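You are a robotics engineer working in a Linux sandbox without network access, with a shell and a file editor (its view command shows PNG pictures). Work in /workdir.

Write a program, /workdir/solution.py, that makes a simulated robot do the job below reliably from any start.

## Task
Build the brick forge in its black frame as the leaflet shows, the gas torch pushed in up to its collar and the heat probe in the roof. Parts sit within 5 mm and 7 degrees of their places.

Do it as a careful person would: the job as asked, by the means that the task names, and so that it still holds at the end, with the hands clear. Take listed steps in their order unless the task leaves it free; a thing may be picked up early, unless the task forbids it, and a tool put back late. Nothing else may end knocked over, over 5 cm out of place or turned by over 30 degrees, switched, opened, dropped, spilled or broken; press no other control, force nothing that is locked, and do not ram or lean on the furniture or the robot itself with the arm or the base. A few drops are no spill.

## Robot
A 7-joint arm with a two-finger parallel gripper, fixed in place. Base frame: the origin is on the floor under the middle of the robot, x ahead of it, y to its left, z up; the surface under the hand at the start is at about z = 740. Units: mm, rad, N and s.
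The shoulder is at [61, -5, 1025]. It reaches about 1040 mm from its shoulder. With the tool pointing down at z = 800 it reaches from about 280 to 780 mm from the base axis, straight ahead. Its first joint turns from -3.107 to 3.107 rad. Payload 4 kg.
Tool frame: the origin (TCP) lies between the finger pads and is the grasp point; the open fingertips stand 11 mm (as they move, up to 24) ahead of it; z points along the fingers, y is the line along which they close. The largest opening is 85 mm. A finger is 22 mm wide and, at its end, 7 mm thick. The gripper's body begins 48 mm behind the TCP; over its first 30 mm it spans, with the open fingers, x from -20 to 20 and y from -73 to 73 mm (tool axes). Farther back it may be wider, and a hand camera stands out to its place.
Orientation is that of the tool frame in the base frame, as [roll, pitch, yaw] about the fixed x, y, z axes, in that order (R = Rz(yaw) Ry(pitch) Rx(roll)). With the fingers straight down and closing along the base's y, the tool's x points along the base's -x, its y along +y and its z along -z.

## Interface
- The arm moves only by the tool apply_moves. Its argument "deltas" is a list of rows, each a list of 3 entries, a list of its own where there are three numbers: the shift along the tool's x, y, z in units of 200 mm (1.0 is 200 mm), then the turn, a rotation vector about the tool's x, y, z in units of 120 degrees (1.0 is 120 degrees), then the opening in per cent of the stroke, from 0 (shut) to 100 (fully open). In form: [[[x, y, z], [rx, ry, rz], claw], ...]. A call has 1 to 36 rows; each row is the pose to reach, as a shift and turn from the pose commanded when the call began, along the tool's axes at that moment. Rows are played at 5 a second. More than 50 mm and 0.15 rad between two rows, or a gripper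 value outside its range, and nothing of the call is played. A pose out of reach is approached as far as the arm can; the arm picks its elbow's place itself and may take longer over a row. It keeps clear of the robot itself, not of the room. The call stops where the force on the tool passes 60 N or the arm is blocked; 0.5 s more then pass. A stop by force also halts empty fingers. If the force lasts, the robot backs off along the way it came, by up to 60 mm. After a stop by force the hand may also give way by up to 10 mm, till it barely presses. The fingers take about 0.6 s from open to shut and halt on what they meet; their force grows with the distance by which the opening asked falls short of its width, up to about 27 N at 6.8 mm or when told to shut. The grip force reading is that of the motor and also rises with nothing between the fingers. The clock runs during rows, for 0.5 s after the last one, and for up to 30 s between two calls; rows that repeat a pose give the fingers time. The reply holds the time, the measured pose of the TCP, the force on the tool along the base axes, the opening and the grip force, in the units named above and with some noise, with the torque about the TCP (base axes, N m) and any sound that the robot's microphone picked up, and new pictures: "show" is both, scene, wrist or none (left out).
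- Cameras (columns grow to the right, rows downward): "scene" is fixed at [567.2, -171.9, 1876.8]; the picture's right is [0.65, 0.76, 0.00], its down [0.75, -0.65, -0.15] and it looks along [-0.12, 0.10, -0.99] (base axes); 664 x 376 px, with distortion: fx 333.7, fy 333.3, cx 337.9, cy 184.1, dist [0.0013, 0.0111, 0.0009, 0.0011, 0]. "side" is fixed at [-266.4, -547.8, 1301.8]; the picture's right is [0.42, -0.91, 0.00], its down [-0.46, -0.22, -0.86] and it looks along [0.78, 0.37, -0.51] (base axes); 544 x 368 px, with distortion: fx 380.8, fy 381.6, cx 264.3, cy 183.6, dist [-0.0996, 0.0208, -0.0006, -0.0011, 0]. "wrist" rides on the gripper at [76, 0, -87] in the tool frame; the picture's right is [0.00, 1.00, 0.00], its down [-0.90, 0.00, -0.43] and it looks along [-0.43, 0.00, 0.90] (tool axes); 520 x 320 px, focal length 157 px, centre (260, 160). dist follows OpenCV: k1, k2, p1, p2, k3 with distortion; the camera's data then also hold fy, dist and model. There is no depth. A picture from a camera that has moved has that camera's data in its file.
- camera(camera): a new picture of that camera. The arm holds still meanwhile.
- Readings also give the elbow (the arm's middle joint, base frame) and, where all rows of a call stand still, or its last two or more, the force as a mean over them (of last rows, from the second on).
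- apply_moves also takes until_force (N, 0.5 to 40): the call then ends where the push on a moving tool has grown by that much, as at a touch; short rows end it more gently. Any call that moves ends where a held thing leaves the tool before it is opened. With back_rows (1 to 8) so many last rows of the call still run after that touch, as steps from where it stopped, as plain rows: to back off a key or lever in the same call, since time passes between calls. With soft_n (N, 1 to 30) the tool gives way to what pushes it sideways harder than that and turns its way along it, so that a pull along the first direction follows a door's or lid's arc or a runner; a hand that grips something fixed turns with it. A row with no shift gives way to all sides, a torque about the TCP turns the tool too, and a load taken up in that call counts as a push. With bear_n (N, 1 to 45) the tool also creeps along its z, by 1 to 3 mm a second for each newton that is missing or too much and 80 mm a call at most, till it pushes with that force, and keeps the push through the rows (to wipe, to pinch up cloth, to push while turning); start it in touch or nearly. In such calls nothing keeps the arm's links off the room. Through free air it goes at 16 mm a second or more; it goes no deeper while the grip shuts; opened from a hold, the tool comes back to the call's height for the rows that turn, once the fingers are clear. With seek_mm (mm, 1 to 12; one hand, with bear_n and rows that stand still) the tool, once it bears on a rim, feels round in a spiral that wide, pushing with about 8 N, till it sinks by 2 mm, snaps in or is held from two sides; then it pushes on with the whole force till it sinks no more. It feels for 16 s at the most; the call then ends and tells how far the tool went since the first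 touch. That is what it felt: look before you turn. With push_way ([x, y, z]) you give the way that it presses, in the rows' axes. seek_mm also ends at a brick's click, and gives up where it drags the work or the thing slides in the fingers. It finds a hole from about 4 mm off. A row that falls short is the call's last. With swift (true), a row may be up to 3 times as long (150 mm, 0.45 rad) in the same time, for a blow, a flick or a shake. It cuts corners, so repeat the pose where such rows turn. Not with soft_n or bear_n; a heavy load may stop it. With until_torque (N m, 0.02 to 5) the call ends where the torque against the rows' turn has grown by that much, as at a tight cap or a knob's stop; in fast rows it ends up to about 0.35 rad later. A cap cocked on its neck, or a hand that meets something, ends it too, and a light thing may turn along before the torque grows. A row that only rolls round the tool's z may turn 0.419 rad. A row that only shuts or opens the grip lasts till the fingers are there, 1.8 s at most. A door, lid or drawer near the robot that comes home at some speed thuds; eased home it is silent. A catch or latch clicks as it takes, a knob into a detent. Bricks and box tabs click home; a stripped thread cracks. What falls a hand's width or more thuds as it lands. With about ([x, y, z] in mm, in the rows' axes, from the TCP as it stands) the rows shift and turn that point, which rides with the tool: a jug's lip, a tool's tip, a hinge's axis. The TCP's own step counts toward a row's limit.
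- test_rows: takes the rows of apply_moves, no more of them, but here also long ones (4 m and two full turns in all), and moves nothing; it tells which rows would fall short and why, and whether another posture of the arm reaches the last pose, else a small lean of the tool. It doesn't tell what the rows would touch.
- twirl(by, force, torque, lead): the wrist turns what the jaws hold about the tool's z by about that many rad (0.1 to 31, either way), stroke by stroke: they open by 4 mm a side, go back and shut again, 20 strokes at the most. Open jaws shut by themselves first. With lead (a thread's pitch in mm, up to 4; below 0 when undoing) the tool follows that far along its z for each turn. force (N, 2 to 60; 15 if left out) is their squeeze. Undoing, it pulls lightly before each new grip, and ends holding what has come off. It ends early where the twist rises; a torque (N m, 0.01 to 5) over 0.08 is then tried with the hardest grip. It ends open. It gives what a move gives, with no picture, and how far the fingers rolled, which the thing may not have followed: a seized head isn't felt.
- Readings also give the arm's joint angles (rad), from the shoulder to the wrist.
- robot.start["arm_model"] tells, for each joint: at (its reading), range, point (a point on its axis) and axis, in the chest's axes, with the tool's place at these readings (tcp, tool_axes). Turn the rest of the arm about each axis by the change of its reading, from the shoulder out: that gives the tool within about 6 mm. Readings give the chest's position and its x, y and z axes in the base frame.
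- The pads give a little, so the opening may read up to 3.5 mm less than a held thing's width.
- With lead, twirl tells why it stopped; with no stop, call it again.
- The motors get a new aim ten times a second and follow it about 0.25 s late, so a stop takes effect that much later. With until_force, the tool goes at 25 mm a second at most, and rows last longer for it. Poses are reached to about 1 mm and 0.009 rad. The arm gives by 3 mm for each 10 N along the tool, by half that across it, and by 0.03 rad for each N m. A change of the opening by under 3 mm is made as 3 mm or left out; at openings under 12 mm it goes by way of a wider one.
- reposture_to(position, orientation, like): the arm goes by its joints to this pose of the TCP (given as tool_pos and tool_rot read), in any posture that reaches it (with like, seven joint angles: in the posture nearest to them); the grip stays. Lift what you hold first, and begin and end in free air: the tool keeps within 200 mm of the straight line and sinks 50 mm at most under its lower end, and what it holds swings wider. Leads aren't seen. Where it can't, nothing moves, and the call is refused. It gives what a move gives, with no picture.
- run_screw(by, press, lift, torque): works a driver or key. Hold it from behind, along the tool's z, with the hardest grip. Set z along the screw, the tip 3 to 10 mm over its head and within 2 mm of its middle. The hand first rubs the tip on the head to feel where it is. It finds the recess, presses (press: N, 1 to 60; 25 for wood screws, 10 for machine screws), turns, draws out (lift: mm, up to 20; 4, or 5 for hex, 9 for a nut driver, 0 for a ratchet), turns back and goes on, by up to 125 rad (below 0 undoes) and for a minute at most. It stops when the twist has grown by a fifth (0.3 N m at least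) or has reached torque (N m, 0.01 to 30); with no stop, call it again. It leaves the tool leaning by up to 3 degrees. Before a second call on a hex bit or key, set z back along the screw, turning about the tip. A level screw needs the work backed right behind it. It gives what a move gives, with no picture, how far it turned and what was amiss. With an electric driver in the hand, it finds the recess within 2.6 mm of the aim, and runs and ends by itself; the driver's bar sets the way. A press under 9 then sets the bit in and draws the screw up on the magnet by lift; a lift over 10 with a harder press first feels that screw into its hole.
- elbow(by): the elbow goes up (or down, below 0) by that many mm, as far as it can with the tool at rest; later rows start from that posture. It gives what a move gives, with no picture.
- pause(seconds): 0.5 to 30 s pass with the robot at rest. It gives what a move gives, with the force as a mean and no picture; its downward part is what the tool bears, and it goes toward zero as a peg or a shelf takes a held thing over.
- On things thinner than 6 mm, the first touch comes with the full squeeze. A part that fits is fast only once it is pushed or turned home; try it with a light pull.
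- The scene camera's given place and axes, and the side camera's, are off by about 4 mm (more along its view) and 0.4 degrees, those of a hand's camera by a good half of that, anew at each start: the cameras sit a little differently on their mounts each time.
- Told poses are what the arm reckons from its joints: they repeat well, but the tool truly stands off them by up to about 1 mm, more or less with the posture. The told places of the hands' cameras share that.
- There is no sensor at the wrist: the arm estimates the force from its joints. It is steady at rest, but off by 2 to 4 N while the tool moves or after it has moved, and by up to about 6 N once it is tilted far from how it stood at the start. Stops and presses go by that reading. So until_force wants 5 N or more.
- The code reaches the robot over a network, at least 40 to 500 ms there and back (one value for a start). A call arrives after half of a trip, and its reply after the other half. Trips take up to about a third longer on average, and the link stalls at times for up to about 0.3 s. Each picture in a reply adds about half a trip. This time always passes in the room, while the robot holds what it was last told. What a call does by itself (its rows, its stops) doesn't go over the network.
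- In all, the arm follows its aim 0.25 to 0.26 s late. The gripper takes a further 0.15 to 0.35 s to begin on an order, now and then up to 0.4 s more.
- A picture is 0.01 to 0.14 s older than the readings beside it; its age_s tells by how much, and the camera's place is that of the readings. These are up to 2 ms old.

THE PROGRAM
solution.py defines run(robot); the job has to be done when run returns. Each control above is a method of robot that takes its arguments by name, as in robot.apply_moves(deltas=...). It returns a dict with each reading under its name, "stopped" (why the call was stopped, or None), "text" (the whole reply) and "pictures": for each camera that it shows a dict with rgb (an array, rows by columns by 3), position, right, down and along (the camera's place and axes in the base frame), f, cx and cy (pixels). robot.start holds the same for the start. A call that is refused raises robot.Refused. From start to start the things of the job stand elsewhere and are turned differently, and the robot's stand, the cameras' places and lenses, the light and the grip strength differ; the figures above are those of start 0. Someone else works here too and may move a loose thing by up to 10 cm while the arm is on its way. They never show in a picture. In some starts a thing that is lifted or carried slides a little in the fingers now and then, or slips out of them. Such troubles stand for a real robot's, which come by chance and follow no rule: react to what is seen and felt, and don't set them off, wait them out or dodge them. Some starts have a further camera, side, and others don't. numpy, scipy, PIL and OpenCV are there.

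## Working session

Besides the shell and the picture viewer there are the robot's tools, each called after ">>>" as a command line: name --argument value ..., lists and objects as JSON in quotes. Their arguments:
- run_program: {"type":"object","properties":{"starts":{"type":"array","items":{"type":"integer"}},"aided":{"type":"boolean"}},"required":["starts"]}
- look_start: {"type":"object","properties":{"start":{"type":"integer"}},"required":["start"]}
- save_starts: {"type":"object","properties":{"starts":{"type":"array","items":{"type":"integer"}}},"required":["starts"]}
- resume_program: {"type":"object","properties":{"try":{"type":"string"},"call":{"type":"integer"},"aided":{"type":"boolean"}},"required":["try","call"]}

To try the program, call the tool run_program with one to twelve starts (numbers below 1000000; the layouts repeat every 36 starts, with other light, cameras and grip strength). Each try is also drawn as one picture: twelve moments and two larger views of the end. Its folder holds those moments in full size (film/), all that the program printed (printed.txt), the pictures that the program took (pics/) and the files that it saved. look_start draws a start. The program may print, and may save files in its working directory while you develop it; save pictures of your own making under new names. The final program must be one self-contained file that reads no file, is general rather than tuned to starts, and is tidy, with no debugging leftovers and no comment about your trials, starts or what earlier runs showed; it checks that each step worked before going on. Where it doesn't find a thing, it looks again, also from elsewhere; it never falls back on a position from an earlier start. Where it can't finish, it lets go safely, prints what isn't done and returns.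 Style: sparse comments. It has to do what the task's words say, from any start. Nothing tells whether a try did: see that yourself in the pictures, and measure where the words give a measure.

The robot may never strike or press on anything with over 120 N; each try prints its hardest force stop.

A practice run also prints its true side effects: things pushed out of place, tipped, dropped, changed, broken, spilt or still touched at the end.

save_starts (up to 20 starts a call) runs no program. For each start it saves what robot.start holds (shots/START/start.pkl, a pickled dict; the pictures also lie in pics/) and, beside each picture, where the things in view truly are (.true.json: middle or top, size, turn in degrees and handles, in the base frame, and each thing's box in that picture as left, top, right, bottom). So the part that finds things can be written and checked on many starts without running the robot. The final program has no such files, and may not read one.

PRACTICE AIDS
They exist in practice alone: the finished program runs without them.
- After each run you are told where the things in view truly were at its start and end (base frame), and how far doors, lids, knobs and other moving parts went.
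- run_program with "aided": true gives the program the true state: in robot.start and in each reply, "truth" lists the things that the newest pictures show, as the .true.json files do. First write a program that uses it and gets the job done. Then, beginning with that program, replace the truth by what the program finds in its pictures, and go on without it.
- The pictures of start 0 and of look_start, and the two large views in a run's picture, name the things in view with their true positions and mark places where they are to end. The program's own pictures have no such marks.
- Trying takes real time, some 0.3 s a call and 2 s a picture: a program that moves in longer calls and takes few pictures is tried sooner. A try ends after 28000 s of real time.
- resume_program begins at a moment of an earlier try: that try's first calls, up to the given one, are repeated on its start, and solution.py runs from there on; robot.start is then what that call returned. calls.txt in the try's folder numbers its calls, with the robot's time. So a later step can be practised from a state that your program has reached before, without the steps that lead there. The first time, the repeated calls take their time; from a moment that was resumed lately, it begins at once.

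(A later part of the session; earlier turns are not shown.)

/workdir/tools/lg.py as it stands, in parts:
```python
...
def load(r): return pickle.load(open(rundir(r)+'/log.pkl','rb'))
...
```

```bash
cd /workdir; cat src/h_job.py | sed -n 1,420p
```

```text
# ---------------------------------------------------------------- the job

# Camera places over the table: share of its span as seen from the shoulder, distance, and the tool's outward lean.
ROUND = ((0.15, 520, 0.42), (0.5, 520, 0.42), (0.85, 520, 0.42), (0.7, 460, 0.03), (0.3, 460, 0.03))
OTHER_ROUND = ((0.05, 450, 0.2), (0.3, 620, 0.35), (0.5, 400, 0.05), (0.7, 620, 0.35), (0.95, 450, 0.2))


class Job:
    def __init__(self, robot):
        self.arm = Arm(robot)
        self.kin = self.arm.kin
        self.world = self.span = self.home = self.held = self.grip = self.G = self.width = None
        self.stands, self.harmless, self.cleared = [], [], False

    # -------- looking

    def table_span(self):
        """The bearings from the shoulder between which the scene camera shows the table."""
        view = View(self.arm.robot.start["pictures"]["scene"], Camera())
        a, r = np.meshgrid(np.linspace(-1.9, 1.9, 190), np.linspace(450, 750, 30))
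        P = np.dstack([r * np.cos(a), r * np.sin(a), 0 * r]) + [*self.kin.shoulder[:2], TABLE]
        view.camera.learn_table([view], P)
        tone, ok = view.sample(view.tone, P)
        return np.percentile(a[ok & view.camera.is_table(tone)], [3, 97])

    def look_round(self, places):
        poses = []
        for share, far, lean in places:
            out = heading(np.interp(share, (0, 1), self.span))
            eye = far * out + [*self.kin.shoulder[:2], TABLE + 400]
            poses.append(self.arm.aimed(eye, np.tan(lean) * out - EZ, out))
        if self.home is None:
            self.home = poses[0]
            self.arm.reposture(self.home)
        views = []
        for T in poses if apart(self.arm.aim, poses[0])[0] < apart(self.arm.aim, poses[-1])[0] else poses[::-1]:
            if self.world is None:
                self.arm.play(self.kin.sweep(self.arm.aim, T), 85)
            else:
                self.travel(T, 85)
            views.append(self.arm.look())
        return views

    def first_survey(self):
        self.span = self.table_span()
        views = self.look_round(ROUND)
        self.arm.camera.learn_table(views, grid(flat(*heading(self.span.mean())[:2] * 550, 0), (300, 300))[::3, ::3])
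        for again in (True, False):
            table, half = find_table(views)
            finder = Finder(views, table, half, [])
            leaflet = finder.fixture(LEAFLET, Boxes([7, 0, 0], [7, 210, 5]), 3, turns=(-0.5, 0.5), colour="steel")
            frame = finder.fixture(FRAME, FRAME.boxes, 8, turns=(0, 2 * np.pi))
            if frame or not again:
                break
            views += self.look_round(OTHER_ROUND)
        if not frame:
            raise Trouble("the frame is not in sight")
        large = [frame] + [t for shape in (WALL, CROWN, ROOF, HEARTH) for t in finder.bricks(shape, 1, 0.5)]
        fit(large, [STANDING] * len(large), views, finder.known, (3, 2, 2, 1.5), spread(0.45, 0.0009))
        self.world = World(self.kin, table, half)
        self.world.frame, self.world.loose = frame, large[1:]
        self.world.fixed = self.stands = [leaflet] if leaflet else []
        self.take_stock(views)
        views += self.measure_frame(views)
        if not self.take_stock(views):
            self.take_stock(views + self.look_round(OTHER_ROUND))

    def measure_frame(self, views):
        """Close views with the hand turned three ways tell the frame's place and the camera's own."""
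        world, close = self.world, []
        middle = apply(world.frame.T, (-20, -30, 0))
        for turn in (-1.8, 0, 1.8):
            x = heading(azimuth(middle - self.kin.shoulder) + turn)
            T = self.arm.aimed(middle + 45 * x + 255 * EZ, -EZ, x)
            if world.reachable([T]):
                self.travel(T)
                close.append(self.arm.look())
        still = [t for t in world.loose if not t.shape.is_round]
        fit([world.frame] + still, [STANDING] * (1 + len(still)), views + close, world.things,
            (10, 8, 6, 5, 4, 3, 3, 2, 2, 1.5, 1.5, 1.2), spread(2.5, 0.005))
        return close

    def take_stock(self, views):
        """Keeps the loose parts that the views show where they were and seeks the rest; tells whether all are found."""
        world = self.world
        kept = [t for t in world.loose if stays(t, views, world.things)]
        finder = Finder(views, world.table, world.half, world.forge + self.stands + kept)
        for step in world.undone[:1]:
            if step.shape.is_round and finder.missing(step.shape):
                way = step.way(world, step.goals(world)[0])
                finder.best_of([Thing(step.shape, T) for T in through(way[1], way[2:], 9)])
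        for (sure, colour), shape in itertools.product(((0.7, None), (0.8, "any")), PARTS):
            if not shape.is_round:
                finder.bricks(shape, 3, sure, colour)
        if not any(t.shape is HOLDER for t in self.stands):
            self.stands += filter(None, [finder.fixture(HOLDER, HOLDER.boxes.pick([0]), 69, (10, 35))])
        for shape in sorted(PARTS, key=lambda s: not s.is_round):
            while finder.missing(shape) and finder.anywhere(shape):
                pass
        world.loose = [t for t in finder.known if t.shape in PARTS and t not in world.forge]
        if not any(t.shape is CRADLE for t in self.stands):
            self.stands += filter(None, [finder.cradle(next((t for t in world.loose if t.shape is TORCH), None))])
        world.fixed, self.cleared = self.stands + finder.leftovers(), False
        for thing in world.loose:
            for refine in (slide, roll, note_holes):
                refine(thing, views, world.things)
        return not any(finder.missing(shape) for shape in PARTS)

    def check_placed(self, views):
        """Counts those placed parts as loose again that the views show out of their places.

        What is built in below the eaves is held by the frame, and too little of it shows to judge by."""
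        world = self.world
        for step, covered in reversed([(step, world.covering(step)) for step in world.placed]):
            thing = world.placed[step]
            good, total = edge_count(thing, views, world.things)
            if total < (200 if covered else 60) or covered and step.T[2, 3] < EAVES:
                continue
            others, best = [t for t in world.things if t is not thing], thing
            for tie in (spread((6, 6, 0.3), (0.003, 0.003, 0.06)), FREE):
                twin = Thing(step.shape, best.T)
                fit([twin], [tie], views, others, (4, 3, 2, 1.5, 1.5))
                slide(twin, views, others)
                better = edge_count(twin, views, others)[0]
                if better > good + 0.15 * total + 20:
                    best, good = twin, better
            moved = best is not thing and not step.seated(world, best, 1.0)
            faint = not covered and (good / total < 0.42 or good / total + agreement(best, views, others) < 1.2)
            if moved or not covered:
                thing.T = best.T
            if moved or faint or shows_through(thing, views, others):
                print(f"the {step.name} is out of its place")
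                world.unplace(step)

    def survey(self, spot):
        views = self.look_about(spot) + self.look_round(ROUND)
        if np.linalg.norm((spot - self.world.frame.at)[:2]) < 250:
            self.check_placed(views)
        if not self.take_stock(views):
            self.take_stock(views + self.look_round(OTHER_ROUND))

    def look_from(self, eye, target):
        """A view of the target from about the eye's place, if the arm can get there."""
        out, solid = heading(azimuth(eye - self.kin.shoulder)), self.world.solid()
        for lean, turn in itertools.product((0, 0.3, 0.55), (0, 0.8, -0.8, 1.6, -1.6, 2.4, -2.4)):
            T = self.arm.aimed(eye, np.tan(lean) * out - EZ, rot(EZ * turn) @ out)
            x, y, z = apply(inv(T @ self.arm.lens), target)
            if abs(x) < 1.1 * z and -0.65 * z < y < 0 and self.world.reachable([T]):
                if hand(85).at(T).gap(solid) > 15 and self.world.route(self.arm.aim, T, hand(85), solid):
                    self.travel(T, 85)
                    return [self.arm.look()]
        return []

    def look_about(self, point):
        """Close views of the point from three sides."""
        views = []
        for turn in (-2.0, 0, 2.0):
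            x = heading(azimuth(point - self.kin.shoulder) + turn)
            for lean in (0, 0.25, 0.5):
                z = np.tan(lean) * heading(azimuth(point - self.kin.shoulder)) - EZ
                T = self.arm.aimed([*(point + 95 * x)[:2], TABLE + 300], z, x)
                if self.world.reachable([T]) and self.world.route(self.arm.aim, T, hand(85), self.world.solid()):
                    self.travel(T, 85)
                    views.append(self.arm.look())
                    break
        return views

    def wall_for(self, step, walls):
        """Tells the two walls apart by the hole, looking at their sides till it has been seen."""
        for wall, side in itertools.product(sorted(walls, key=lambda t: t.hole[1]), (1, -1)):
            if max(t.hole @ (1, -0.25) for t in walls) < 0.1:
                views = self.look_from(wall.at + 150 * side * wall.T[:3, 1] + 190 * EZ, wall.at)
                slide(wall, views, self.world.things)
                note_holes(wall, views, self.world.things)
        if max(t.hole[1] for t in walls) < 0.25:
            raise Trouble("the walls cannot be told apart")
        plain, drilled = sorted(walls, key=lambda t: (t.hole[0] + 0.03) / (t.hole[1] + 0.2))
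        return drilled if step is DRILLED else plain

    def part_for(self, step):
        world = self.world
        parts = [t for t in world.loose if t.shape is step.shape]
        if len(parts) < (sum(s.shape is WALL for s in world.undone) if step.shape is WALL else 1):
            raise Trouble(f"the {step.name} is not in sight")
        if step.shape is WALL and len(parts) == 2:
            return self.wall_for(step, parts)
        return min(parts, key=lambda t: np.linalg.norm(t.at - step.goals(world)[0][:3, 3]))

    def confirm(self, thing, view):
        """Refines a loose thing's place from a close view, and checks that nothing about it has been moved."""
        world, before = self.world, thing.T
        tie = STANDING if world.bed(thing) else spread((6, 6, 0.7), (0.02, 0.02, 0.1))
        fit([thing], [tie], [view], world.things, (8, 5, 3, 2, 1.5))
        slide(thing, [view], world.things)
        if apart(before, thing.T)[0] > 15 or support(thing, [view], world.things) < 0.55 \
                or agreement(thing, [view], world.things) < 0.48:
            thing.T = before
            raise Trouble(f"the {thing.name} is not where it was")
        note_holes(thing, [view], world.things)
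        spots = [p for p in strange_spots(view, thing.at, world)
                 if all(np.linalg.norm(p - q) > 30 for q in self.harmless)]
        self.harmless += spots
        if spots:
            raise Trouble(f"something new lies near the {thing.name}")

    def see_held(self, view):
        """Finds how the held thing has slid or swivelled between the fingers; tells whether it could be made out."""
        pad = apply(view.tool, EZ * (fingertip(self.width) - 10))
        self.held.T = view.tool @ inv(self.G)
        seen = track_held(self.held, facing(pad, view.tool[:3, 1], -EZ), view, self.world.things)
        self.G = inv(self.held.T) @ view.tool
        return seen

    def see_forge(self, view):
        """The arm's own errors change with its posture, so the forge is placed anew in the present view."""
        tie = spread((0.25, 0.25, 0.1), (1e-4, 1e-4, 0.002))
        fit([self.world.forge], [tie], [view], self.world.things, (2.5, 1.5, 1.2))

    # -------- moving

    def body(self, jaws=0):
        """The hand and what it holds, in the tool frame."""
        if self.held:
            return Boxes.join([hand(round(self.width)), self.held.shape.boxes.at(inv(self.G))])
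        return hand(round(max(self.arm.opening, jaws)))

    def travel(self, T, jaws=None):
        rows = self.world.route(self.arm.aim, T, self.body(jaws or 0), self.world.solid(self.held))
        if rows is None:
            raise Trouble("no free way for the arm")
        arrived = self.arm.cruise(rows, jaws)
        self.check_hold()
        if not arrived:
            raise Trouble("the arm was stopped on its way")

    def check_hold(self):
        if self.held and self.arm.opening < self.width - 6:
            thing, self.held = self.held, None
            self.world.loose.remove(thing)
            self.arm.grip(self.width)
            raise Trouble(f"the {thing.name} has slipped out of the fingers")

    def take(self, thing, grip, step):
        """Picks the thing up; tells whether the grip still served once the thing had been seen from close by."""
        arm = self.arm
        for _ in range(3):
            self.travel(grip.approach[-1], 85)
            self.confirm(thing, arm.look())
            grip = self.world.grip_for(thing, step, near=grip.T) or self.world.grip_for(thing, step, TIGHT, near=grip.T)
            if grip is None:
                return False
            far, angle = apart(arm.aim, grip.approach[-1])
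            if far < 30 and angle < 0.15:
                break
        self.travel(grip.approach[-1], grip.opening)
        self.world.failed.append(grip.T)
        arm.follow(grip.approach[-2::-1] + [grip.T], until_force=8)
        if apart(arm.T, grip.T)[0] > 3.2:
            arm.follow([grip.approach[-1]])
            raise Trouble(f"the fingers met something on their way to the {thing.name}")
        arm.grip(0)
        if not -4.5 < arm.opening - grip.width < 3 + 60 * grip.lean:
            arm.grip(grip.opening)
            arm.follow(grip.approach)
            raise Trouble(f"the fingers did not close on the {thing.name}")
        self.held, self.grip, self.width = thing, grip, grip.width
        self.G = grip.G @ pose(apply(inv(grip.T), arm.T[:3, 3]) * [1, 0, 1])
        first_try = all(apart(T, grip.T)[0] > 40 for T in self.world.failed[:-1])
        if first_try and not grip.lean and not (self.see_held(arm.look()) and apart(self.G, grip.G)[0] < 12):
            self.let_go(grip.approach, grip.opening)
            raise Trouble(f"the {thing.name} is not between the fingers as it should be")
        self.world.failed.pop()
        arm.follow(grip.lift)
        self.check_hold()
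        self.see_held(arm.look())
        return True

    def let_go(self, out, opening=None):
        self.held = None
        self.arm.grip(opening or self.width + RELEASE)
        self.arm.follow(out)

    def set_aside(self, away=NOTHING):
        """Sets the held thing on the table. One that has swivelled too far is swivelled back by its touch."""
        thing, arm, world = self.held, self.arm, self.world
        for G, avoid in itertools.product((self.G, self.grip.G), (away, NOTHING)):
            place = world.parking(thing, G, self.width, avoid)
            if place:
                break
        else:
            raise Trouble(f"no room to set the {thing.name} down")
        goal, out = place
        upright = G is self.G
        self.travel(world.raised(goal @ G, self.body(), OVERHEAD + 4))
        seen = self.see_held(arm.look())
        T = goal @ (self.G if upright else G)
        if seen and upright:
            arm.follow([shifted(T, 30 * EZ)])
        arm.follow([shifted(T, -(1.5 if seen else 10) * EZ)], until_force=6)
        self.check_hold()
        thing.T = goal
        self.let_go([shifted(P, arm.aim[:3, 3] - out[0][:3, 3]) for P in out[1:]])

    def seat(self, step):
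        """Brings the held part to its place and lets go; tells whether the way it is held allowed that."""
        world, arm, thing = self.world, self.arm, self.held
        plan = world.seating(step, self.G, self.width, world.solid(thing), -1.0)
        if plan is None:
            return False
        goal, axes = plan[1], world.frame.T[:3, :3]
        way = step.way(world, goal @ self.G)
        self.travel(way[0])
        for nudge in step.nudges:
            if arm.follow(way[1:2], until_force=9):
                arm.reckon()
            self.check_hold()
            view = arm.look()
            seen = self.see_held(view)
            self.see_forge(view)
            goal = step.nearest(world, goal)
            T = shifted(goal @ self.G, axes @ nudge)
            plan = seen and world.put(step.way(world, T), self.width, world.solid(thing), -1.0)
            if not plan:
                break
            way = step.way(world, T)
            arm.follow(way[1:] + [shifted(way[-1], 1.2 * axes @ step.inward)], until_force=9)
            self.check_hold()
            self.see_held(arm.look())
            if step.seated(world, thing):
                thing.T = goal
                self.let_go(plan[1])
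                return True
            detours = [apart(a, arm.T)[0] + apart(b, arm.T)[0] - apart(a, b)[0] for a, b in zip(way, way[1:])]
            if arm.follow(way[max(np.argmin(detours), 1):0:-1], until_force=15):
                arm.reckon()
        arm.follow(way[:1])
        if plan:
            raise Trouble(f"the {step.name} does not go into its place")
        return False

    def see_placed(self, step, thing):
        world, view = self.world, self.arm.look()
        fit([thing], [spread((2, 2, 0.5), (0.01, 0.01, 0.03))], [view], world.things, (4, 3, 2, 1.5))
        if support(thing, [view], world.things) < 0.45 or shows_through(thing, [view], world.things):
            raise Trouble(f"the {step.name} is not seen in its place")

    def shove(self, push):
        arm = self.arm
        self.travel(push.down[0], 85)
        self.confirm(push.thing, arm.look())
        arm.grip(0)
        if arm.follow(push.down[1:], until_force=8):
            arm.follow([push.end], until_force=12)
        arm.follow([shifted(T, arm.aim[:3, 3] - push.end[:3, 3]) for T in push.up])
        self.survey(arm.aim[:3, 3])

    def carry_out(self, move):
        if isinstance(move, Push):
            self.shove(move)
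        elif self.take(move.thing, move.grip, move.step):
            if move.step and self.seat(move.step):
                self.see_placed(move.step, move.thing)
            else:
                self.set_aside(move.away)

    def clear_hand(self):
        """Lifts the hand, brings the arm back into its usual posture and sets down what is held."""
        arm = self.arm
        arm.follow(self.world.rise(arm.aim, EZ, self.body()), until_force=15)
        if not arm.in_posture:
            arm.follow([self.world.raised(arm.aim, self.body(), 270)])
            arm.reposture(self.home)
        self.check_hold()
        if self.held:
            self.set_aside()

    def advance(self, step):
        """Makes one move toward the step's end, or counts it as done if its part is in place."""
        world, part, move = self.world, self.part_for(step), None
        if not step.seated(world, part, 0.5):
            moves = () if self.cleared else (world.aside(t, NOTHING) for t in world.walled_in(part))
            move = next(filter(None, moves), None)
            self.cleared = move is None
            move = move or world.next_move(step, part)
        if move:
            self.carry_out(move)
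        elif step.seated(world, part, 2.5):
            world.loose.remove(part)
            world.placed[step] = part
        else:
            raise Trouble(f"the {step.name} cannot be reached")

    def build(self):
        self.first_survey()
        world, troubled = self.world, False
        moves, troubles = collections.Counter(), collections.Counter()
        while world.undone:
            step = world.undone[0]
            moves[step] += 1
            if moves[step] > 30 or max(troubles.values(), default=0) > 6:
                raise Trouble(f"the {step.name} could not be placed")
            try:
                if troubled:
                    spot = self.arm.aim[:3, 3]
                    self.clear_hand()
                    self.survey(spot)
                    troubled = False
                self.advance(world.undone[0])
                if not world.undone:
                    self.check_placed(self.look_about(world.frame.at))
            except (Trouble, self.arm.robot.Refused) as trouble:
                print(f"{step.name}: {trouble}")
                troubles[step, str(trouble)] += 1
                troubled = True

    def withdraw(self):
        """Leaves the hand empty and clear of everything."""
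        if self.held:
```

```bash
cd /workdir; sed -n 420,440p src/h_job.py; cat tools/dev.py | head -80; ls runs/044_start223; cat tools/brief.sh
```

```text
        if self.held:
            try:
                self.clear_hand()
            except Trouble:
                if self.held:
                    self.arm.follow([shifted(self.arm.aim, (TABLE - self.arm.aim[2, 3]) * EZ)], until_force=6)
                    self.let_go([shifted(self.arm.aim, 100 * EZ)])
        if self.world:
            self.travel(self.world.raised(self.arm.aim, self.body(), 280, 480))


def run(robot):
    job = Job(robot)
    for part in (job.build, job.withdraw):
        try:
            part()
        except Exception as trouble:  # whatever it is, the hand must still let go and withdraw
            print(f"stopped: {trouble}")
    undone = [step.name for step in (job.world.undone if job.world else STEPS)]
    print("not done: " + ", ".join(undone) if undone else "the forge is built")


# ---- dev logging
import pickle, time, traceback
ELBOW=False; _OFFS=[]; _LOG=[]; _LINES=[]; _t0=time.time(); _job=[None]; _truth=[None]; _w=[0]
def _say(*a):
    _LINES.append(' '.join(str(x) for x in a))
    open('dev.txt','w').write('\n'.join(_LINES)+'\n')
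def _r(v,n=1): return str(np.round(np.asarray(v,float),n).tolist()).replace(' ','')
def _wrap(cls,name,after=None,before=None):
    f=getattr(cls,name)
    def g(self,*a,**k):
        c=before(self,*a,**k) if before else None
        r=f(self,*a,**k)
        if after: after(self,r,c,*a,**k)
        return r
    setattr(cls,name,g)
def _look(self):
    self.state=self.robot.pause(seconds=0.5)
    r=self.robot.camera(camera='wrist'); p=r['pictures']['wrist']; _truth[0]=r.get('truth')
    v=View(p,self.camera,self.T,self.opening); v.index=len(_LOG)
    _LOG.append(dict(p,tool=self.T,opening=self.opening,truth=r.get('truth'),notes=[]))
    return v
Arm.look=_look
def _note(view,tag):
    j=_job[0]; w=j.world
    _LOG[view.index]['notes'].append(dict(tag=tag,mount=j.arm.camera.mount.copy(),table=j.arm.camera.table.copy(),things=[(t.name,t.T.copy(),t.shape.boxes.h[0]) for t in w.things],held=j.held and w.things.index(j.held),G=j.G,width=j.width,board=(w.table,w.half)))
def _vs(thing):
    tr=_truth[0]
    if isinstance(tr,dict): tr=tr.get('things')
    if not tr: return ''
    c=[t for t in tr if thing.name in t['name']]
    if not c: return ''
    t=min(c,key=lambda t:np.linalg.norm(thing.at-t['centre']))
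    return 'vs truth '+_r(thing.at-t['centre'])+f" tilt {t.get('tilt')}"
def _play(self,r,c,poses,jaws=None,**o):
    s=self.state; D=inv(poses[-1])@self.T
    q=self.kin.joints(self.T); dq=0 if q is None else np.abs(q-s['joint angles']).max()
    lat=0 if q is None else (s['elbow']-self.kin.shoulder)@heading(q[0]+np.pi/2)
    _OFFS.append(f"t{s['time_s']:.0f} play {len(poses)} {'held' if _job[0].held else ''} {list(o.values()) or ''} off {_r(self.T[:3,3]-poses[-1][:3,3])} {_r(1000*rotvec(D[:3,:3]),0)} at {_r(self.T[:3,3],0)} q6 {s['joint angles'][5]:.2f} {'' if r else 'SHORT'}")
    if ELBOW and len(poses)>3: _say(f"   t{s['time_s']:.0f} rows {len(poses)} lat {lat:.0f} dq {dq:.2f} off {_r(self.T[:3,3]-poses[-1][:3,3])}")
    if s['stopped'] or not r or (jaws==0 and _job[0].held is None and abs(s['opening']-_w[0])>1.5) or abs(np.array(s['ft_force'])).max()>6: _say(f"   t{s['time_s']:.0f} play {len(poses)} jaws {self.jaws:.0f}/{s['opening']:.1f} {list(o.values()) or ''} off {_r(self.T[:3,3]-poses[-1][:3,3])} {_r(1000*rotvec(D[:3,:3]),0)} F {_r(s['ft_force'],0)}",(s['stopped'] or '')[:60],[l for l in s['text'].split('\n') if 'sound' in l.lower() or 'heard' in l.lower()] or '')
_wrap(Arm,'play',_play)
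def _held(self,r,c,view,*a):
    D=inv(c)@self.G; _note(view,'held'); t=self.held
    _say(f'  #{view.index} held {t.name} shift {_r(D[:3,3])} turn {_r(1000*rotvec(D[:3,:3]),0)} support {support(t,[view],self.world.things):.2f}',_vs(t),'in frame',_r(apply(inv(self.world.frame.T),t.at)))
_wrap(Job,'see_held',_held,lambda self,view,*a:(_note(view,'pre-held'),self.G.copy())[1])
_wrap(Job,'see_forge',lambda self,r,c,view:(_note(view,'forge'),_say(f'  #{view.index} forge {_r((inv(c)@self.world.frame.T)[:3,3],2)} {1000*rotvec((inv(c)@self.world.frame.T)[:3,:3])[2]:.1f}')),lambda self,view:self.world.frame.T.copy())
_wrap(Job,'confirm',lambda self,r,c,t,view:(_note(view,'confirm'),_say(f'  #{view.index} confirm {t.name} {_r(t.at)} moved {_r(t.at-c[:3,3])} support {support(t,[view],self.world.things):.2f} colour {agreement(t,[view],self.world.things):.2f}',_vs(t))),lambda self,t,view:(_note(view,'pre-confirm'),t.T.copy())[1])
def _stays(thing,views,scene,f=stays):
    r=f(thing,views,scene)
    if not r: _say('  NOT STAYING',thing.name,_r(thing.at,0),f'{support(thing,views,scene):.2f} {agreement(thing,views,scene):.2f}')
    return r
stays=_stays
_wrap(Finder,'anywhere',lambda self,r,c,shape:_say('  ANYWHERE',shape.name,*[(_r(t.at,0),_r(t.T[2,:3],2),round(support(t,self.views,self.known),2),_vs(t)) for t in r]))
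_wrap(Job,'check_placed',lambda self,r,c,views:([_note(v,'placed') for v in views],_say('PLACED',*[f'{support(t,views,self.world.things):.2f}' for t in self.world.placed.values()])))
def _stock(self,r,c,views):
    for v in views: _note(v,'stock')
    _say('STOCK',r,len(self.world.loose),[t.name[:5] for t in self.world.fixed],'holes',*[_r([t.hole[0]/max(t.hole[1],.01),t.hole[1]],2) for t in self.world.loose if t.shape is WALL],'crown',*[_r([hole_signs(t,a,6,views,self.world.things) for a in (0,2)],2) for t in self.world.loose if t.shape is CROWN])
_wrap(Job,'take_stock',_stock)
_wrap(Job,'take',None,lambda self,t,g,s:_w.__setitem__(0,g.width))
_wrap(Job,'measure_frame',lambda self,r,c,views:([_note(v,'frame') for v in r],_say('FRAME',_r(self.world.frame.at),_r(np.degrees(azimuth(self.world.frame.T[:3,0])),2),'moved',_r(self.world.frame.at-c),'mount',_r(self.arm.camera.mount*[1,1,1,1000,1000,1000]))),lambda self,views:self.world.frame.at.copy())
_wrap(Job,'carry_out',None,lambda self,m:_say('PUSH',m.thing.name,_r(m.down[-1][:3,3]),_r(m.end[:3,3]),_r(m.end[:3,2],2)) if isinstance(m,Push) else _say(f"MOVE {m[0].name} -> {m[2].name if m[2] else 'aside'} cost {m[1].cost:.1f} width {m[1].width} open {m[1].opening} G {_r(m[1].G[:3,3],0)} z {_r(m[1].T[:3,2],2)} real {time.time()-_t0:.0f}"))
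def _err(self,r,c,world,thing):
    if np.abs(r).max()>40: return
    if _job[0].held is None: _note(type('V',(),dict(index=len(_LOG)-1)),'accept')
    _say(f'  #{len(_LOG)-1} ERROR {self.name} mean {_r(r.mean(0))} max {_r(np.abs(r).max(0))}',_vs(thing))
_wrap(Step,'error',_err)
_init=Trouble.__init__
def _tr(self,*a): _say('TROUBLE',*a); Exception.__init__(self,*a)
Trouble.__init__=_tr
def _setup(self,r,c,robot):
    _job[0]=self; f=robot.elbow
    def elbow(by):
        a=self.arm.T; r=f(by=by); self.arm.state=r; q=self.kin.joints(self.arm.T)
        _OFFS.append(f"t{r['time_s']:.0f} ELBOW {by:.0f} off {_r(self.arm.T[:3,3]-self.arm.aim[:3,3])}")
        if ELBOW: _say(f"   t{r['time_s']:.0f} ELBOW by {by:.0f} lat {(r['elbow']-self.kin.shoulder)@heading(q[0]+np.pi/2):.0f} moved {_r(self.arm.T[:3,3]-a[:3,3])}",r['stopped'] or '',r['text'][:100].replace('\n',' '))
        return r
    robot.elbow=elbow
_wrap(Job,'__init__',_setup)
calls.txt
dev.txt
film
film.png
frame.pkl
log.pkl
offs.txt
pics
printed.txt
solution.py
#!/bin/sh
./show.sh $1 | grep -v " forge \| ERROR \| held .*shift\| confirm \|^STOCK True" | sed 's/stopped in row \([0-9]*\): the force on the tool changed.*/TOUCH\1/; s/stopped in row \([0-9]*\): the held thing left the tool; the commande/LEFT\1/; s/ cost / c/; s/ width / w/; s/ open / o/; s/ real / @/; s/ brick//g' | cut -c1-140
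```

```bash
cd /workdir/tools; python3 - <<'E'
import pickle,glob,collections,numpy as np,sys
sys.path.insert(0,'/workdir')
res=collections.defaultdict(list)
for d in sorted(glob.glob('/workdir/runs/04[234]_start*')):
    try: L=pickle.load(open(d+'/log.pkl','rb'))
    except Exception as e: print(d,e); continue
    for i,v in enumerate(L):
        for n in v['notes']:
            if n['tag']=='held':
                name=n['things'][n['held']][0]
                res[name,n['width']].append((v['opening']-n['width'],d[-12:],i))
for k,v in sorted(res.items()):
    a=np.array([x[0] for x in v])
    print(k,len(a),np.round(np.percentile(a,[0,5,50,95,100]),1),[(round(x[0],1),x[1],x[2]) for x in v if x[0]>0.6][:6])
E
```

```text
('back brick', np.float64(32.0)) 174 [-0.2 -0.2 -0.1  0.   0.1] []
('back brick', np.float64(54.0)) 6 [0. 0. 0. 0. 0.] []
('door brick', np.float64(32.0)) 9 [-0.2 -0.2 -0.1  0.   0. ] []
('door brick', np.float64(40.0)) 310 [-0.1 -0.1  0.   0.2  1.7] [(np.float64(1.7), '042_start203', 73), (np.float64(1.3), '042_start203', 74), (np.float64(1.3), '042_start203', 75), (np.float64(1.6), '043_start214', 85), (np.float64(1.6), '043_start214', 86), (np.float64(1.7), '043_start221', 81)]
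('drilled roof brick', np.float64(52.0)) 167 [-0.2 -0.1  0.   2.4  2.4] [(np.float64(2.4), '044_start223', 60), (np.float64(2.4), '044_start223', 61), (np.float64(2.4), '044_start223', 62), (np.float64(2.4), '044_start223', 63), (np.float64(2.4), '044_start223', 64), (np.float64(2.4), '044_start223', 65)]
('gas torch', 21) 191 [-0.4 -0.4 -0.2  0.2  0.3] []
('hearth slab', np.float64(55.0)) 143 [-0.3 -0.3 -0.2  0.4  1.6] [(np.float64(0.8), '042_start203', 9), (np.float64(0.8), '042_start203', 10), (np.float64(0.8), '042_start203', 11), (np.float64(1.6), '042_start209', 9), (np.float64(0.8), '042_start209', 10), (np.float64(0.8), '042_start209', 11)]
('heat probe', 10) 15 [-0.4 -0.4  0.   0.   0. ] []
('heat probe', 28) 189 [-0.9 -0.7 -0.4  0.1  0.1] []
('roof brick', np.float64(48.0)) 294 [-0.1 -0.1  0.   0.1  0.1] []
('wall brick', np.float64(32.0)) 300 [-0.2 -0.2  0.   0.   0.1] []
('wall brick', np.float64(76.0)) 3 [0. 0. 0. 0. 0.] []
```

```bash
cd /workdir/runs; for s in "042_start203 73" "043_start214 85" "043_start221 81" "042_start209 9" "042_start203 9" "044_start223 60"; do set -- $s; echo "== $s"; n=$(grep -n "#$2 held" $1/dev.txt | head -1 | cut -d: -f1); sed -n "$((n-3)),$((n+9))p" $1/dev.txt | cut -c1-170; done
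```

```text
== 042_start203 73
MOVE door brick -> right door cost 3.7 width 40.0 open 52 G [-8.0,0.0,43.0] z [-0.22,0.22,-0.95] real 720
  #72 confirm door brick [696.6,49.7,781.0] moved [-0.1,-0.2,0.0] support 0.92 colour 0.98 vs truth [-0.4,-0.3,-0.0] tilt 0
   t530 play 1 jaws 0/42.5  off [0.6,0.0,1.9] [5.0,2.0,-1.0] F [3.0,2.0,4.0]  
  #73 held door brick shift [-0.0,-0.0,-0.0] turn [0.0,-0.0,0.0] support 0.36 vs truth [-3.3,-1.0,0.5] tilt 5 in frame [106.8,-82.4,142.2]
  #74 held door brick shift [0.0,0.0,0.0] turn [0.0,-0.0,0.0] support 0.38 vs truth [-0.4,3.8,0.9] tilt 6 in frame [-104.3,-40.5,85.6]
  #74 forge [-0.02,0.02,0.02] 0.7
  #75 held door brick shift [0.0,-0.0,-0.0] turn [-0.0,0.0,-0.0] support 0.36 vs truth [-3.1,-0.2,0.6] tilt 6 in frame [-100.7,225.6,141.3]
   t577 play 4 jaws 0/40.2 [6] off [0.7,0.4,10.9] [9.0,-3.0,-0.0] F [1.0,0.0,-0.0] stopped in row 4: the force on the tool changed by as much a 
MOVE door brick -> right door cost 1.0 width 40.0 open 66 G [7.0,0.0,43.0] z [-0.01,-0.12,-0.99] real 806
  #76 confirm door brick [475.0,335.2,781.0] moved [1.0,-0.8,-0.0] support 0.88 colour 0.97 vs truth [-0.0,0.2,-0.0] tilt 0
  #77 held door brick shift [-0.0,-0.2,-0.6] turn [1.0,1.0,-0.0] support 0.92 vs truth [-0.1,0.3,-0.7] tilt 0 in frame [-99.7,225.1,40.0]
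  #78 held door brick shift [0.0,0.2,0.3] turn [0.0,-1.0,0.0] support 0.90 vs truth [-0.0,0.6,-0.2] tilt 0 in frame [-99.6,225.4,139.5]
  #79 held door brick shift [0.6,-0.2,0.6] turn [-0.0,-1.0,-0.0] support 0.80 vs truth [0.1,-0.4,0.4] tilt 0 in frame [-104.7,-40.6,85.0]
== 043_start214 85
MOVE door brick -> aside cost 5.7 width 40.0 open 48 G [13.0,0.0,51.0] z [0.22,0.39,-0.89] real 896
  #84 confirm door brick [372.3,295.2,806.1] moved [0.0,-0.0,-0.0] support 0.85 colour 0.98 vs truth [0.3,0.2,0.1] tilt 7
   t735 play 1 jaws 0/41.9  off [-0.2,0.0,0.5] [5.0,-2.0,-1.0] F [-3.0,1.0,-0.0]  
  #85 held door brick shift [0.9,-0.0,-2.9] turn [0.0,-10.0,-0.0] support 0.57 vs truth [-3.2,6.0,-1.0] tilt 9 in frame [-105.8,42.1,142.7]
  #86 held door brick shift [-0.0,-0.1,-0.2] turn [1.0,-2.0,-1.0] support 0.74 vs truth [5.5,-1.8,-2.8] tilt 10 in frame [76.5,-368.8,139.9]
   t758 play 1 jaws 0/41.6 [6] off [0.6,-0.3,1.8] [-0.0,1.0,-3.0] F [-2.0,0.0,-2.0] stopped in row 1: the force on the tool changed by as much a 
MOVE door brick -> left door cost 0.9 width 40.0 open 66 G [7.0,0.0,35.0] z [0.14,-0.19,-0.97] real 974
  #87 confirm door brick [654.3,0.9,781.0] moved [0.3,-0.1,0.0] support 0.87 colour 0.98 vs truth [0.3,-0.1,-0.0] tilt 0
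  #88 held door brick shift [-0.0,0.2,-0.2] turn [-1.0,0.0,0.0] support 0.89 vs truth [-0.1,-0.6,-0.2] tilt 0 in frame [179.0,-260.7,40.6]
  #89 held door brick shift [0.1,-0.2,-0.5] turn [2.0,-1.0,-0.0] support 0.82 vs truth [0.1,-0.0,-1.0] tilt 0 in frame [179.2,-260.1,139.7]
  #90 held door brick shift [-0.7,-0.0,-4.5] turn [-1.0,-27.0,0.0] support 0.90 vs truth [-0.4,0.6,0.1] tilt 1 in frame [-105.0,40.7,80.8]
  #90 forge [-0.1,0.06,-0.04] 1.3
  #91 held door brick shift [0.0,-0.1,0.4] turn [-0.0,2.0,-0.0] support 0.82 vs truth [-0.3,0.5,0.5] tilt 0 in frame [-96.7,40.7,55.3]
== 043_start221 81
MOVE door brick -> left door cost 5.3 width 40.0 open 52 G [-9.0,0.0,53.0] z [-0.27,0.14,-0.95] real 866
  #80 confirm door brick [594.4,169.4,781.0] moved [0.3,-0.2,0.0] support 0.86 colour 0.98 vs truth [-0.6,0.4,-0.0] tilt 0
   t683 play 1 jaws 0/41.7  off [0.2,0.2,0.3] [4.0,2.0,-3.0] F [-2.0,-1.0,1.0]  
  #81 held door brick shift [-0.0,0.0,-0.0] turn [-0.0,0.0,-0.0] support 0.22 vs truth [-5.8,-2.7,0.2] tilt 1 in frame [113.3,55.1,144.0]
  #82 held door brick shift [0.0,-0.0,-0.0] turn [-0.0,0.0,-0.0] support 0.33 vs truth [0.5,5.1,0.5] tilt 8 in frame [-104.4,40.2,85.3]
  #82 forge [-0.25,0.23,-0.02] -0.1
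  #83 held door brick shift [0.0,0.0,0.0] turn [0.0,0.0,0.0] support 0.27 vs truth [-5.5,0.1,-0.1] tilt 8 in frame [-61.9,227.9,140.8]
   t728 play 4 jaws 0/41.0 [6] off [-0.5,0.0,12.8] [-2.0,3.0,-2.0] F [-2.0,0.0,-1.0] stopped in row 4: the force on the tool changed by as much a 
MOVE door brick -> left door cost 1.0 width 40.0 open 66 G [-7.0,0.0,43.0] z [0.0,0.12,-0.99] real 980
  #84 confirm door brick [423.1,338.6,781.0] moved [10.7,-0.8,-0.0] support 0.95 colour 0.98 vs truth [-0.9,0.6,-0.0] tilt 0
  #85 held door brick shift [0.0,-0.4,-0.0] turn [4.0,5.0,-1.0] support 0.88 vs truth [-0.2,0.7,0.0] tilt 0 in frame [-51.6,227.5,40.9]
  #86 held door brick shift [0.1,0.2,-0.7] turn [-1.0,-1.0,-0.0] support 0.92 vs truth [-0.2,0.4,-0.8] tilt 0 in frame [-51.5,228.2,140.1]
  #87 held door brick shift [0.2,0.2,0.6] turn [1.0,-17.0,-0.0] support 0.80 vs truth [-0.2,0.6,-0.3] tilt 0 in frame [-104.8,40.4,85.6]
== 042_start209 9
MOVE hearth slab -> hearth slab cost 3.1 width 55.0 open 81 G [0.0,0.0,17.0] z [0.09,0.12,-0.99] real 101
  #8 confirm hearth slab [622.1,523.7,751.0] moved [0.0,1.9,-0.0] support 0.91 colour 0.98 vs truth [-0.9,-0.3,-0.0] tilt 0
   t90 play 1 jaws 0/56.6  off [0.3,-0.3,0.0] [-1.0,-2.0,-2.0] F [-2.0,0.0,0.0]  
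  #9 held hearth slab shift [-0.4,0.3,-1.6] turn [-0.0,1.0,-3.0] support 0.77 vs truth [-0.6,0.9,-1.1] tilt 0 in frame [140.6,358.8,112.9]
  #10 held hearth slab shift [-0.2,0.1,-1.4] turn [0.0,7.0,1.0] support 0.79 vs truth [-1.7,-0.9,-0.7] tilt 5 in frame [-3.7,-0.4,71.3]
  #10 forge [0.31,-0.03,-0.01] -0.3
  #11 held hearth slab shift [-0.6,-0.5,-0.3] turn [1.0,5.0,1.0] support 0.79 vs truth [-1.6,-0.6,-1.4] tilt 4 in frame [0.1,-0.1,25.7]
  #11 ERROR hearth slab mean [0.1,-0.1,0.7] max [0.2,0.1,1.3] vs truth [-1.6,-0.6,-1.4] tilt 4
  #12 ERROR hearth slab mean [0.1,0.1,-0.5] max [0.2,0.2,1.0] vs truth [-1.6,-0.4,-0.5] tilt 0
  #12 ERROR hearth slab mean [0.1,0.1,-0.5] max [0.2,0.2,1.0] vs truth [-1.6,-0.4,-0.5] tilt 0
MOVE wall brick -> plain wall cost 0.5 width 32.0 open 50 G [1.0,0.0,33.0] z [0.12,-0.02,-0.99] real 160
  #13 confirm wall brick [532.5,291.9,778.0] moved [0.5,0.1,-0.0] support 0.86 colour 0.98 vs truth [-0.5,-1.1,0.0] tilt 0
  #14 held wall brick shift [1.2,0.1,-5.1] turn [0.0,-14.0,-0.0] support 0.77 vs truth [-0.2,-0.5,-5.2] tilt 1 in frame [58.1,133.2,32.8]
== 042_start203 9
STOCK True 11 ['leafl', 'probe', 'torch', 'clutt', 'clutt', 'clutt'] holes [0.05,4.53] [0.32,0.43] crown [[0.02,0.48],[1.87,1.93]]
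MOVE hearth slab -> hearth slab cost 2.5 width 55.0 open 63 G [0.0,0.0,17.0] z [-0.0,0.08,-1.0] real 102
  #8 confirm hearth slab [563.8,286.4,751.0] moved [0.1,-0.1,0.0] support 0.95 colour 0.93 vs truth [-0.2,-0.6,-0.0] tilt 0
  #9 held hearth slab shift [0.0,-0.4,-0.1] turn [1.0,-1.0,0.0] support 0.83 vs truth [-0.2,0.1,-0.1] tilt 0 in frame [-10.9,176.1,112.9]
  #10 held hearth slab shift [0.1,-0.3,-0.4] turn [1.0,4.0,1.0] support 0.80 vs truth [-0.2,-0.0,-0.3] tilt 5 in frame [-3.9,-0.0,72.8]
  #10 forge [-0.15,-0.0,-0.02] 0.7
  #11 held hearth slab shift [-0.2,-0.3,-0.4] turn [1.0,5.0,0.0] support 0.84 vs truth [-0.7,-0.7,-1.2] tilt 4 in frame [0.7,0.3,25.8]
  #11 ERROR hearth slab mean [0.7,0.3,0.8] max [0.9,0.8,1.3] vs truth [-0.7,-0.7,-1.2] tilt 4
  #12 ERROR hearth slab mean [-0.3,0.0,-0.5] max [0.5,0.3,1.0] vs truth [-0.7,-0.9,-0.5] tilt 0
  #12 ERROR hearth slab mean [-0.3,0.0,-0.5] max [0.5,0.3,1.0] vs truth [-0.7,-0.9,-0.5] tilt 0
MOVE wall brick -> plain wall cost 0.4 width 32.0 open 58 G [0.0,0.0,33.0] z [0.0,0.0,-1.0] real 162
  #14 confirm wall brick [590.8,366.8,778.0] moved [0.6,-0.3,0.0] support 0.80 colour 0.96 vs truth [-0.2,-0.2,-0.0] tilt 0
  #15 held wall brick shift [0.5,1.2,-3.0] turn [1.0,-4.0,3.0] support 0.89 vs truth [0.1,-1.0,-3.0] tilt 0 in frame [16.7,254.9,35.1]
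== 044_start223 60
MOVE drilled roof brick -> drilled roof brick cost 3.7 width 52.0 open 78 G [0.0,0.0,33.0] z [0.21,0.05,-0.98] real 615
  #59 confirm drilled roof brick [827.9,93.5,766.0] moved [-0.1,0.7,-0.0] support 0.96 colour 0.79 vs truth [-0.1,-0.5,0.0] tilt 0
   t430 play 1 jaws 0/54.4  off [-0.3,-0.3,0.0] [-0.0,-0.0,-1.0] F [-1.0,1.0,0.0]  
  #60 held drilled roof brick shift [0.2,-0.0,-2.5] turn [0.0,-2.0,-1.0] support 0.76 vs truth [3.6,1.0,-1.7] tilt 0 in frame [81.3,-431.5,128.2]
  #61 held drilled roof brick shift [0.1,-0.2,-0.2] turn [1.0,5.0,1.0] support 0.76 vs truth [1.9,2.5,-2.6] tilt 13 in frame [-0.3,-0.1,163.3]
  #61 forge [-0.08,-0.03,-0.0] -1.2
   t444 play 4 jaws 0/54.4 [9] off [0.2,0.2,25.1] [1.0,1.0,0.0] F [-1.0,0.0,1.0] stopped in row 3: the force on the tool changed by as much a 
  #62 held drilled roof brick shift [0.2,-0.4,0.3] turn [1.0,-3.0,-0.0] support 0.78 vs truth [1.9,2.8,-3.3] tilt 13 in frame [0.0,0.1,145.5]
  #62 ERROR drilled roof brick mean [0.0,0.1,24.0] max [0.1,0.2,24.3] vs truth [1.9,2.8,-3.3] tilt 13
  #63 held drilled roof brick shift [0.0,0.8,0.0] turn [-1.0,-1.0,-0.0] support 0.74 vs truth [2.1,3.1,-3.0] tilt 13 in frame [0.3,0.3,162.9]
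  #63 forge [0.08,-0.17,-0.01] 0.2
   t453 play 4 jaws 0/54.4 [9] off [0.3,0.6,25.6] [-2.0,-2.0,1.0] F [-0.0,1.0,-1.0] stopped in row 3: the force on the tool changed by as much a 
  #64 held drilled roof brick shift [0.5,-0.5,-0.1] turn [0.0,-8.0,0.0] support 0.73 vs truth [2.0,3.0,-3.1] tilt 13 in frame [0.1,-1.0,145.8]
```

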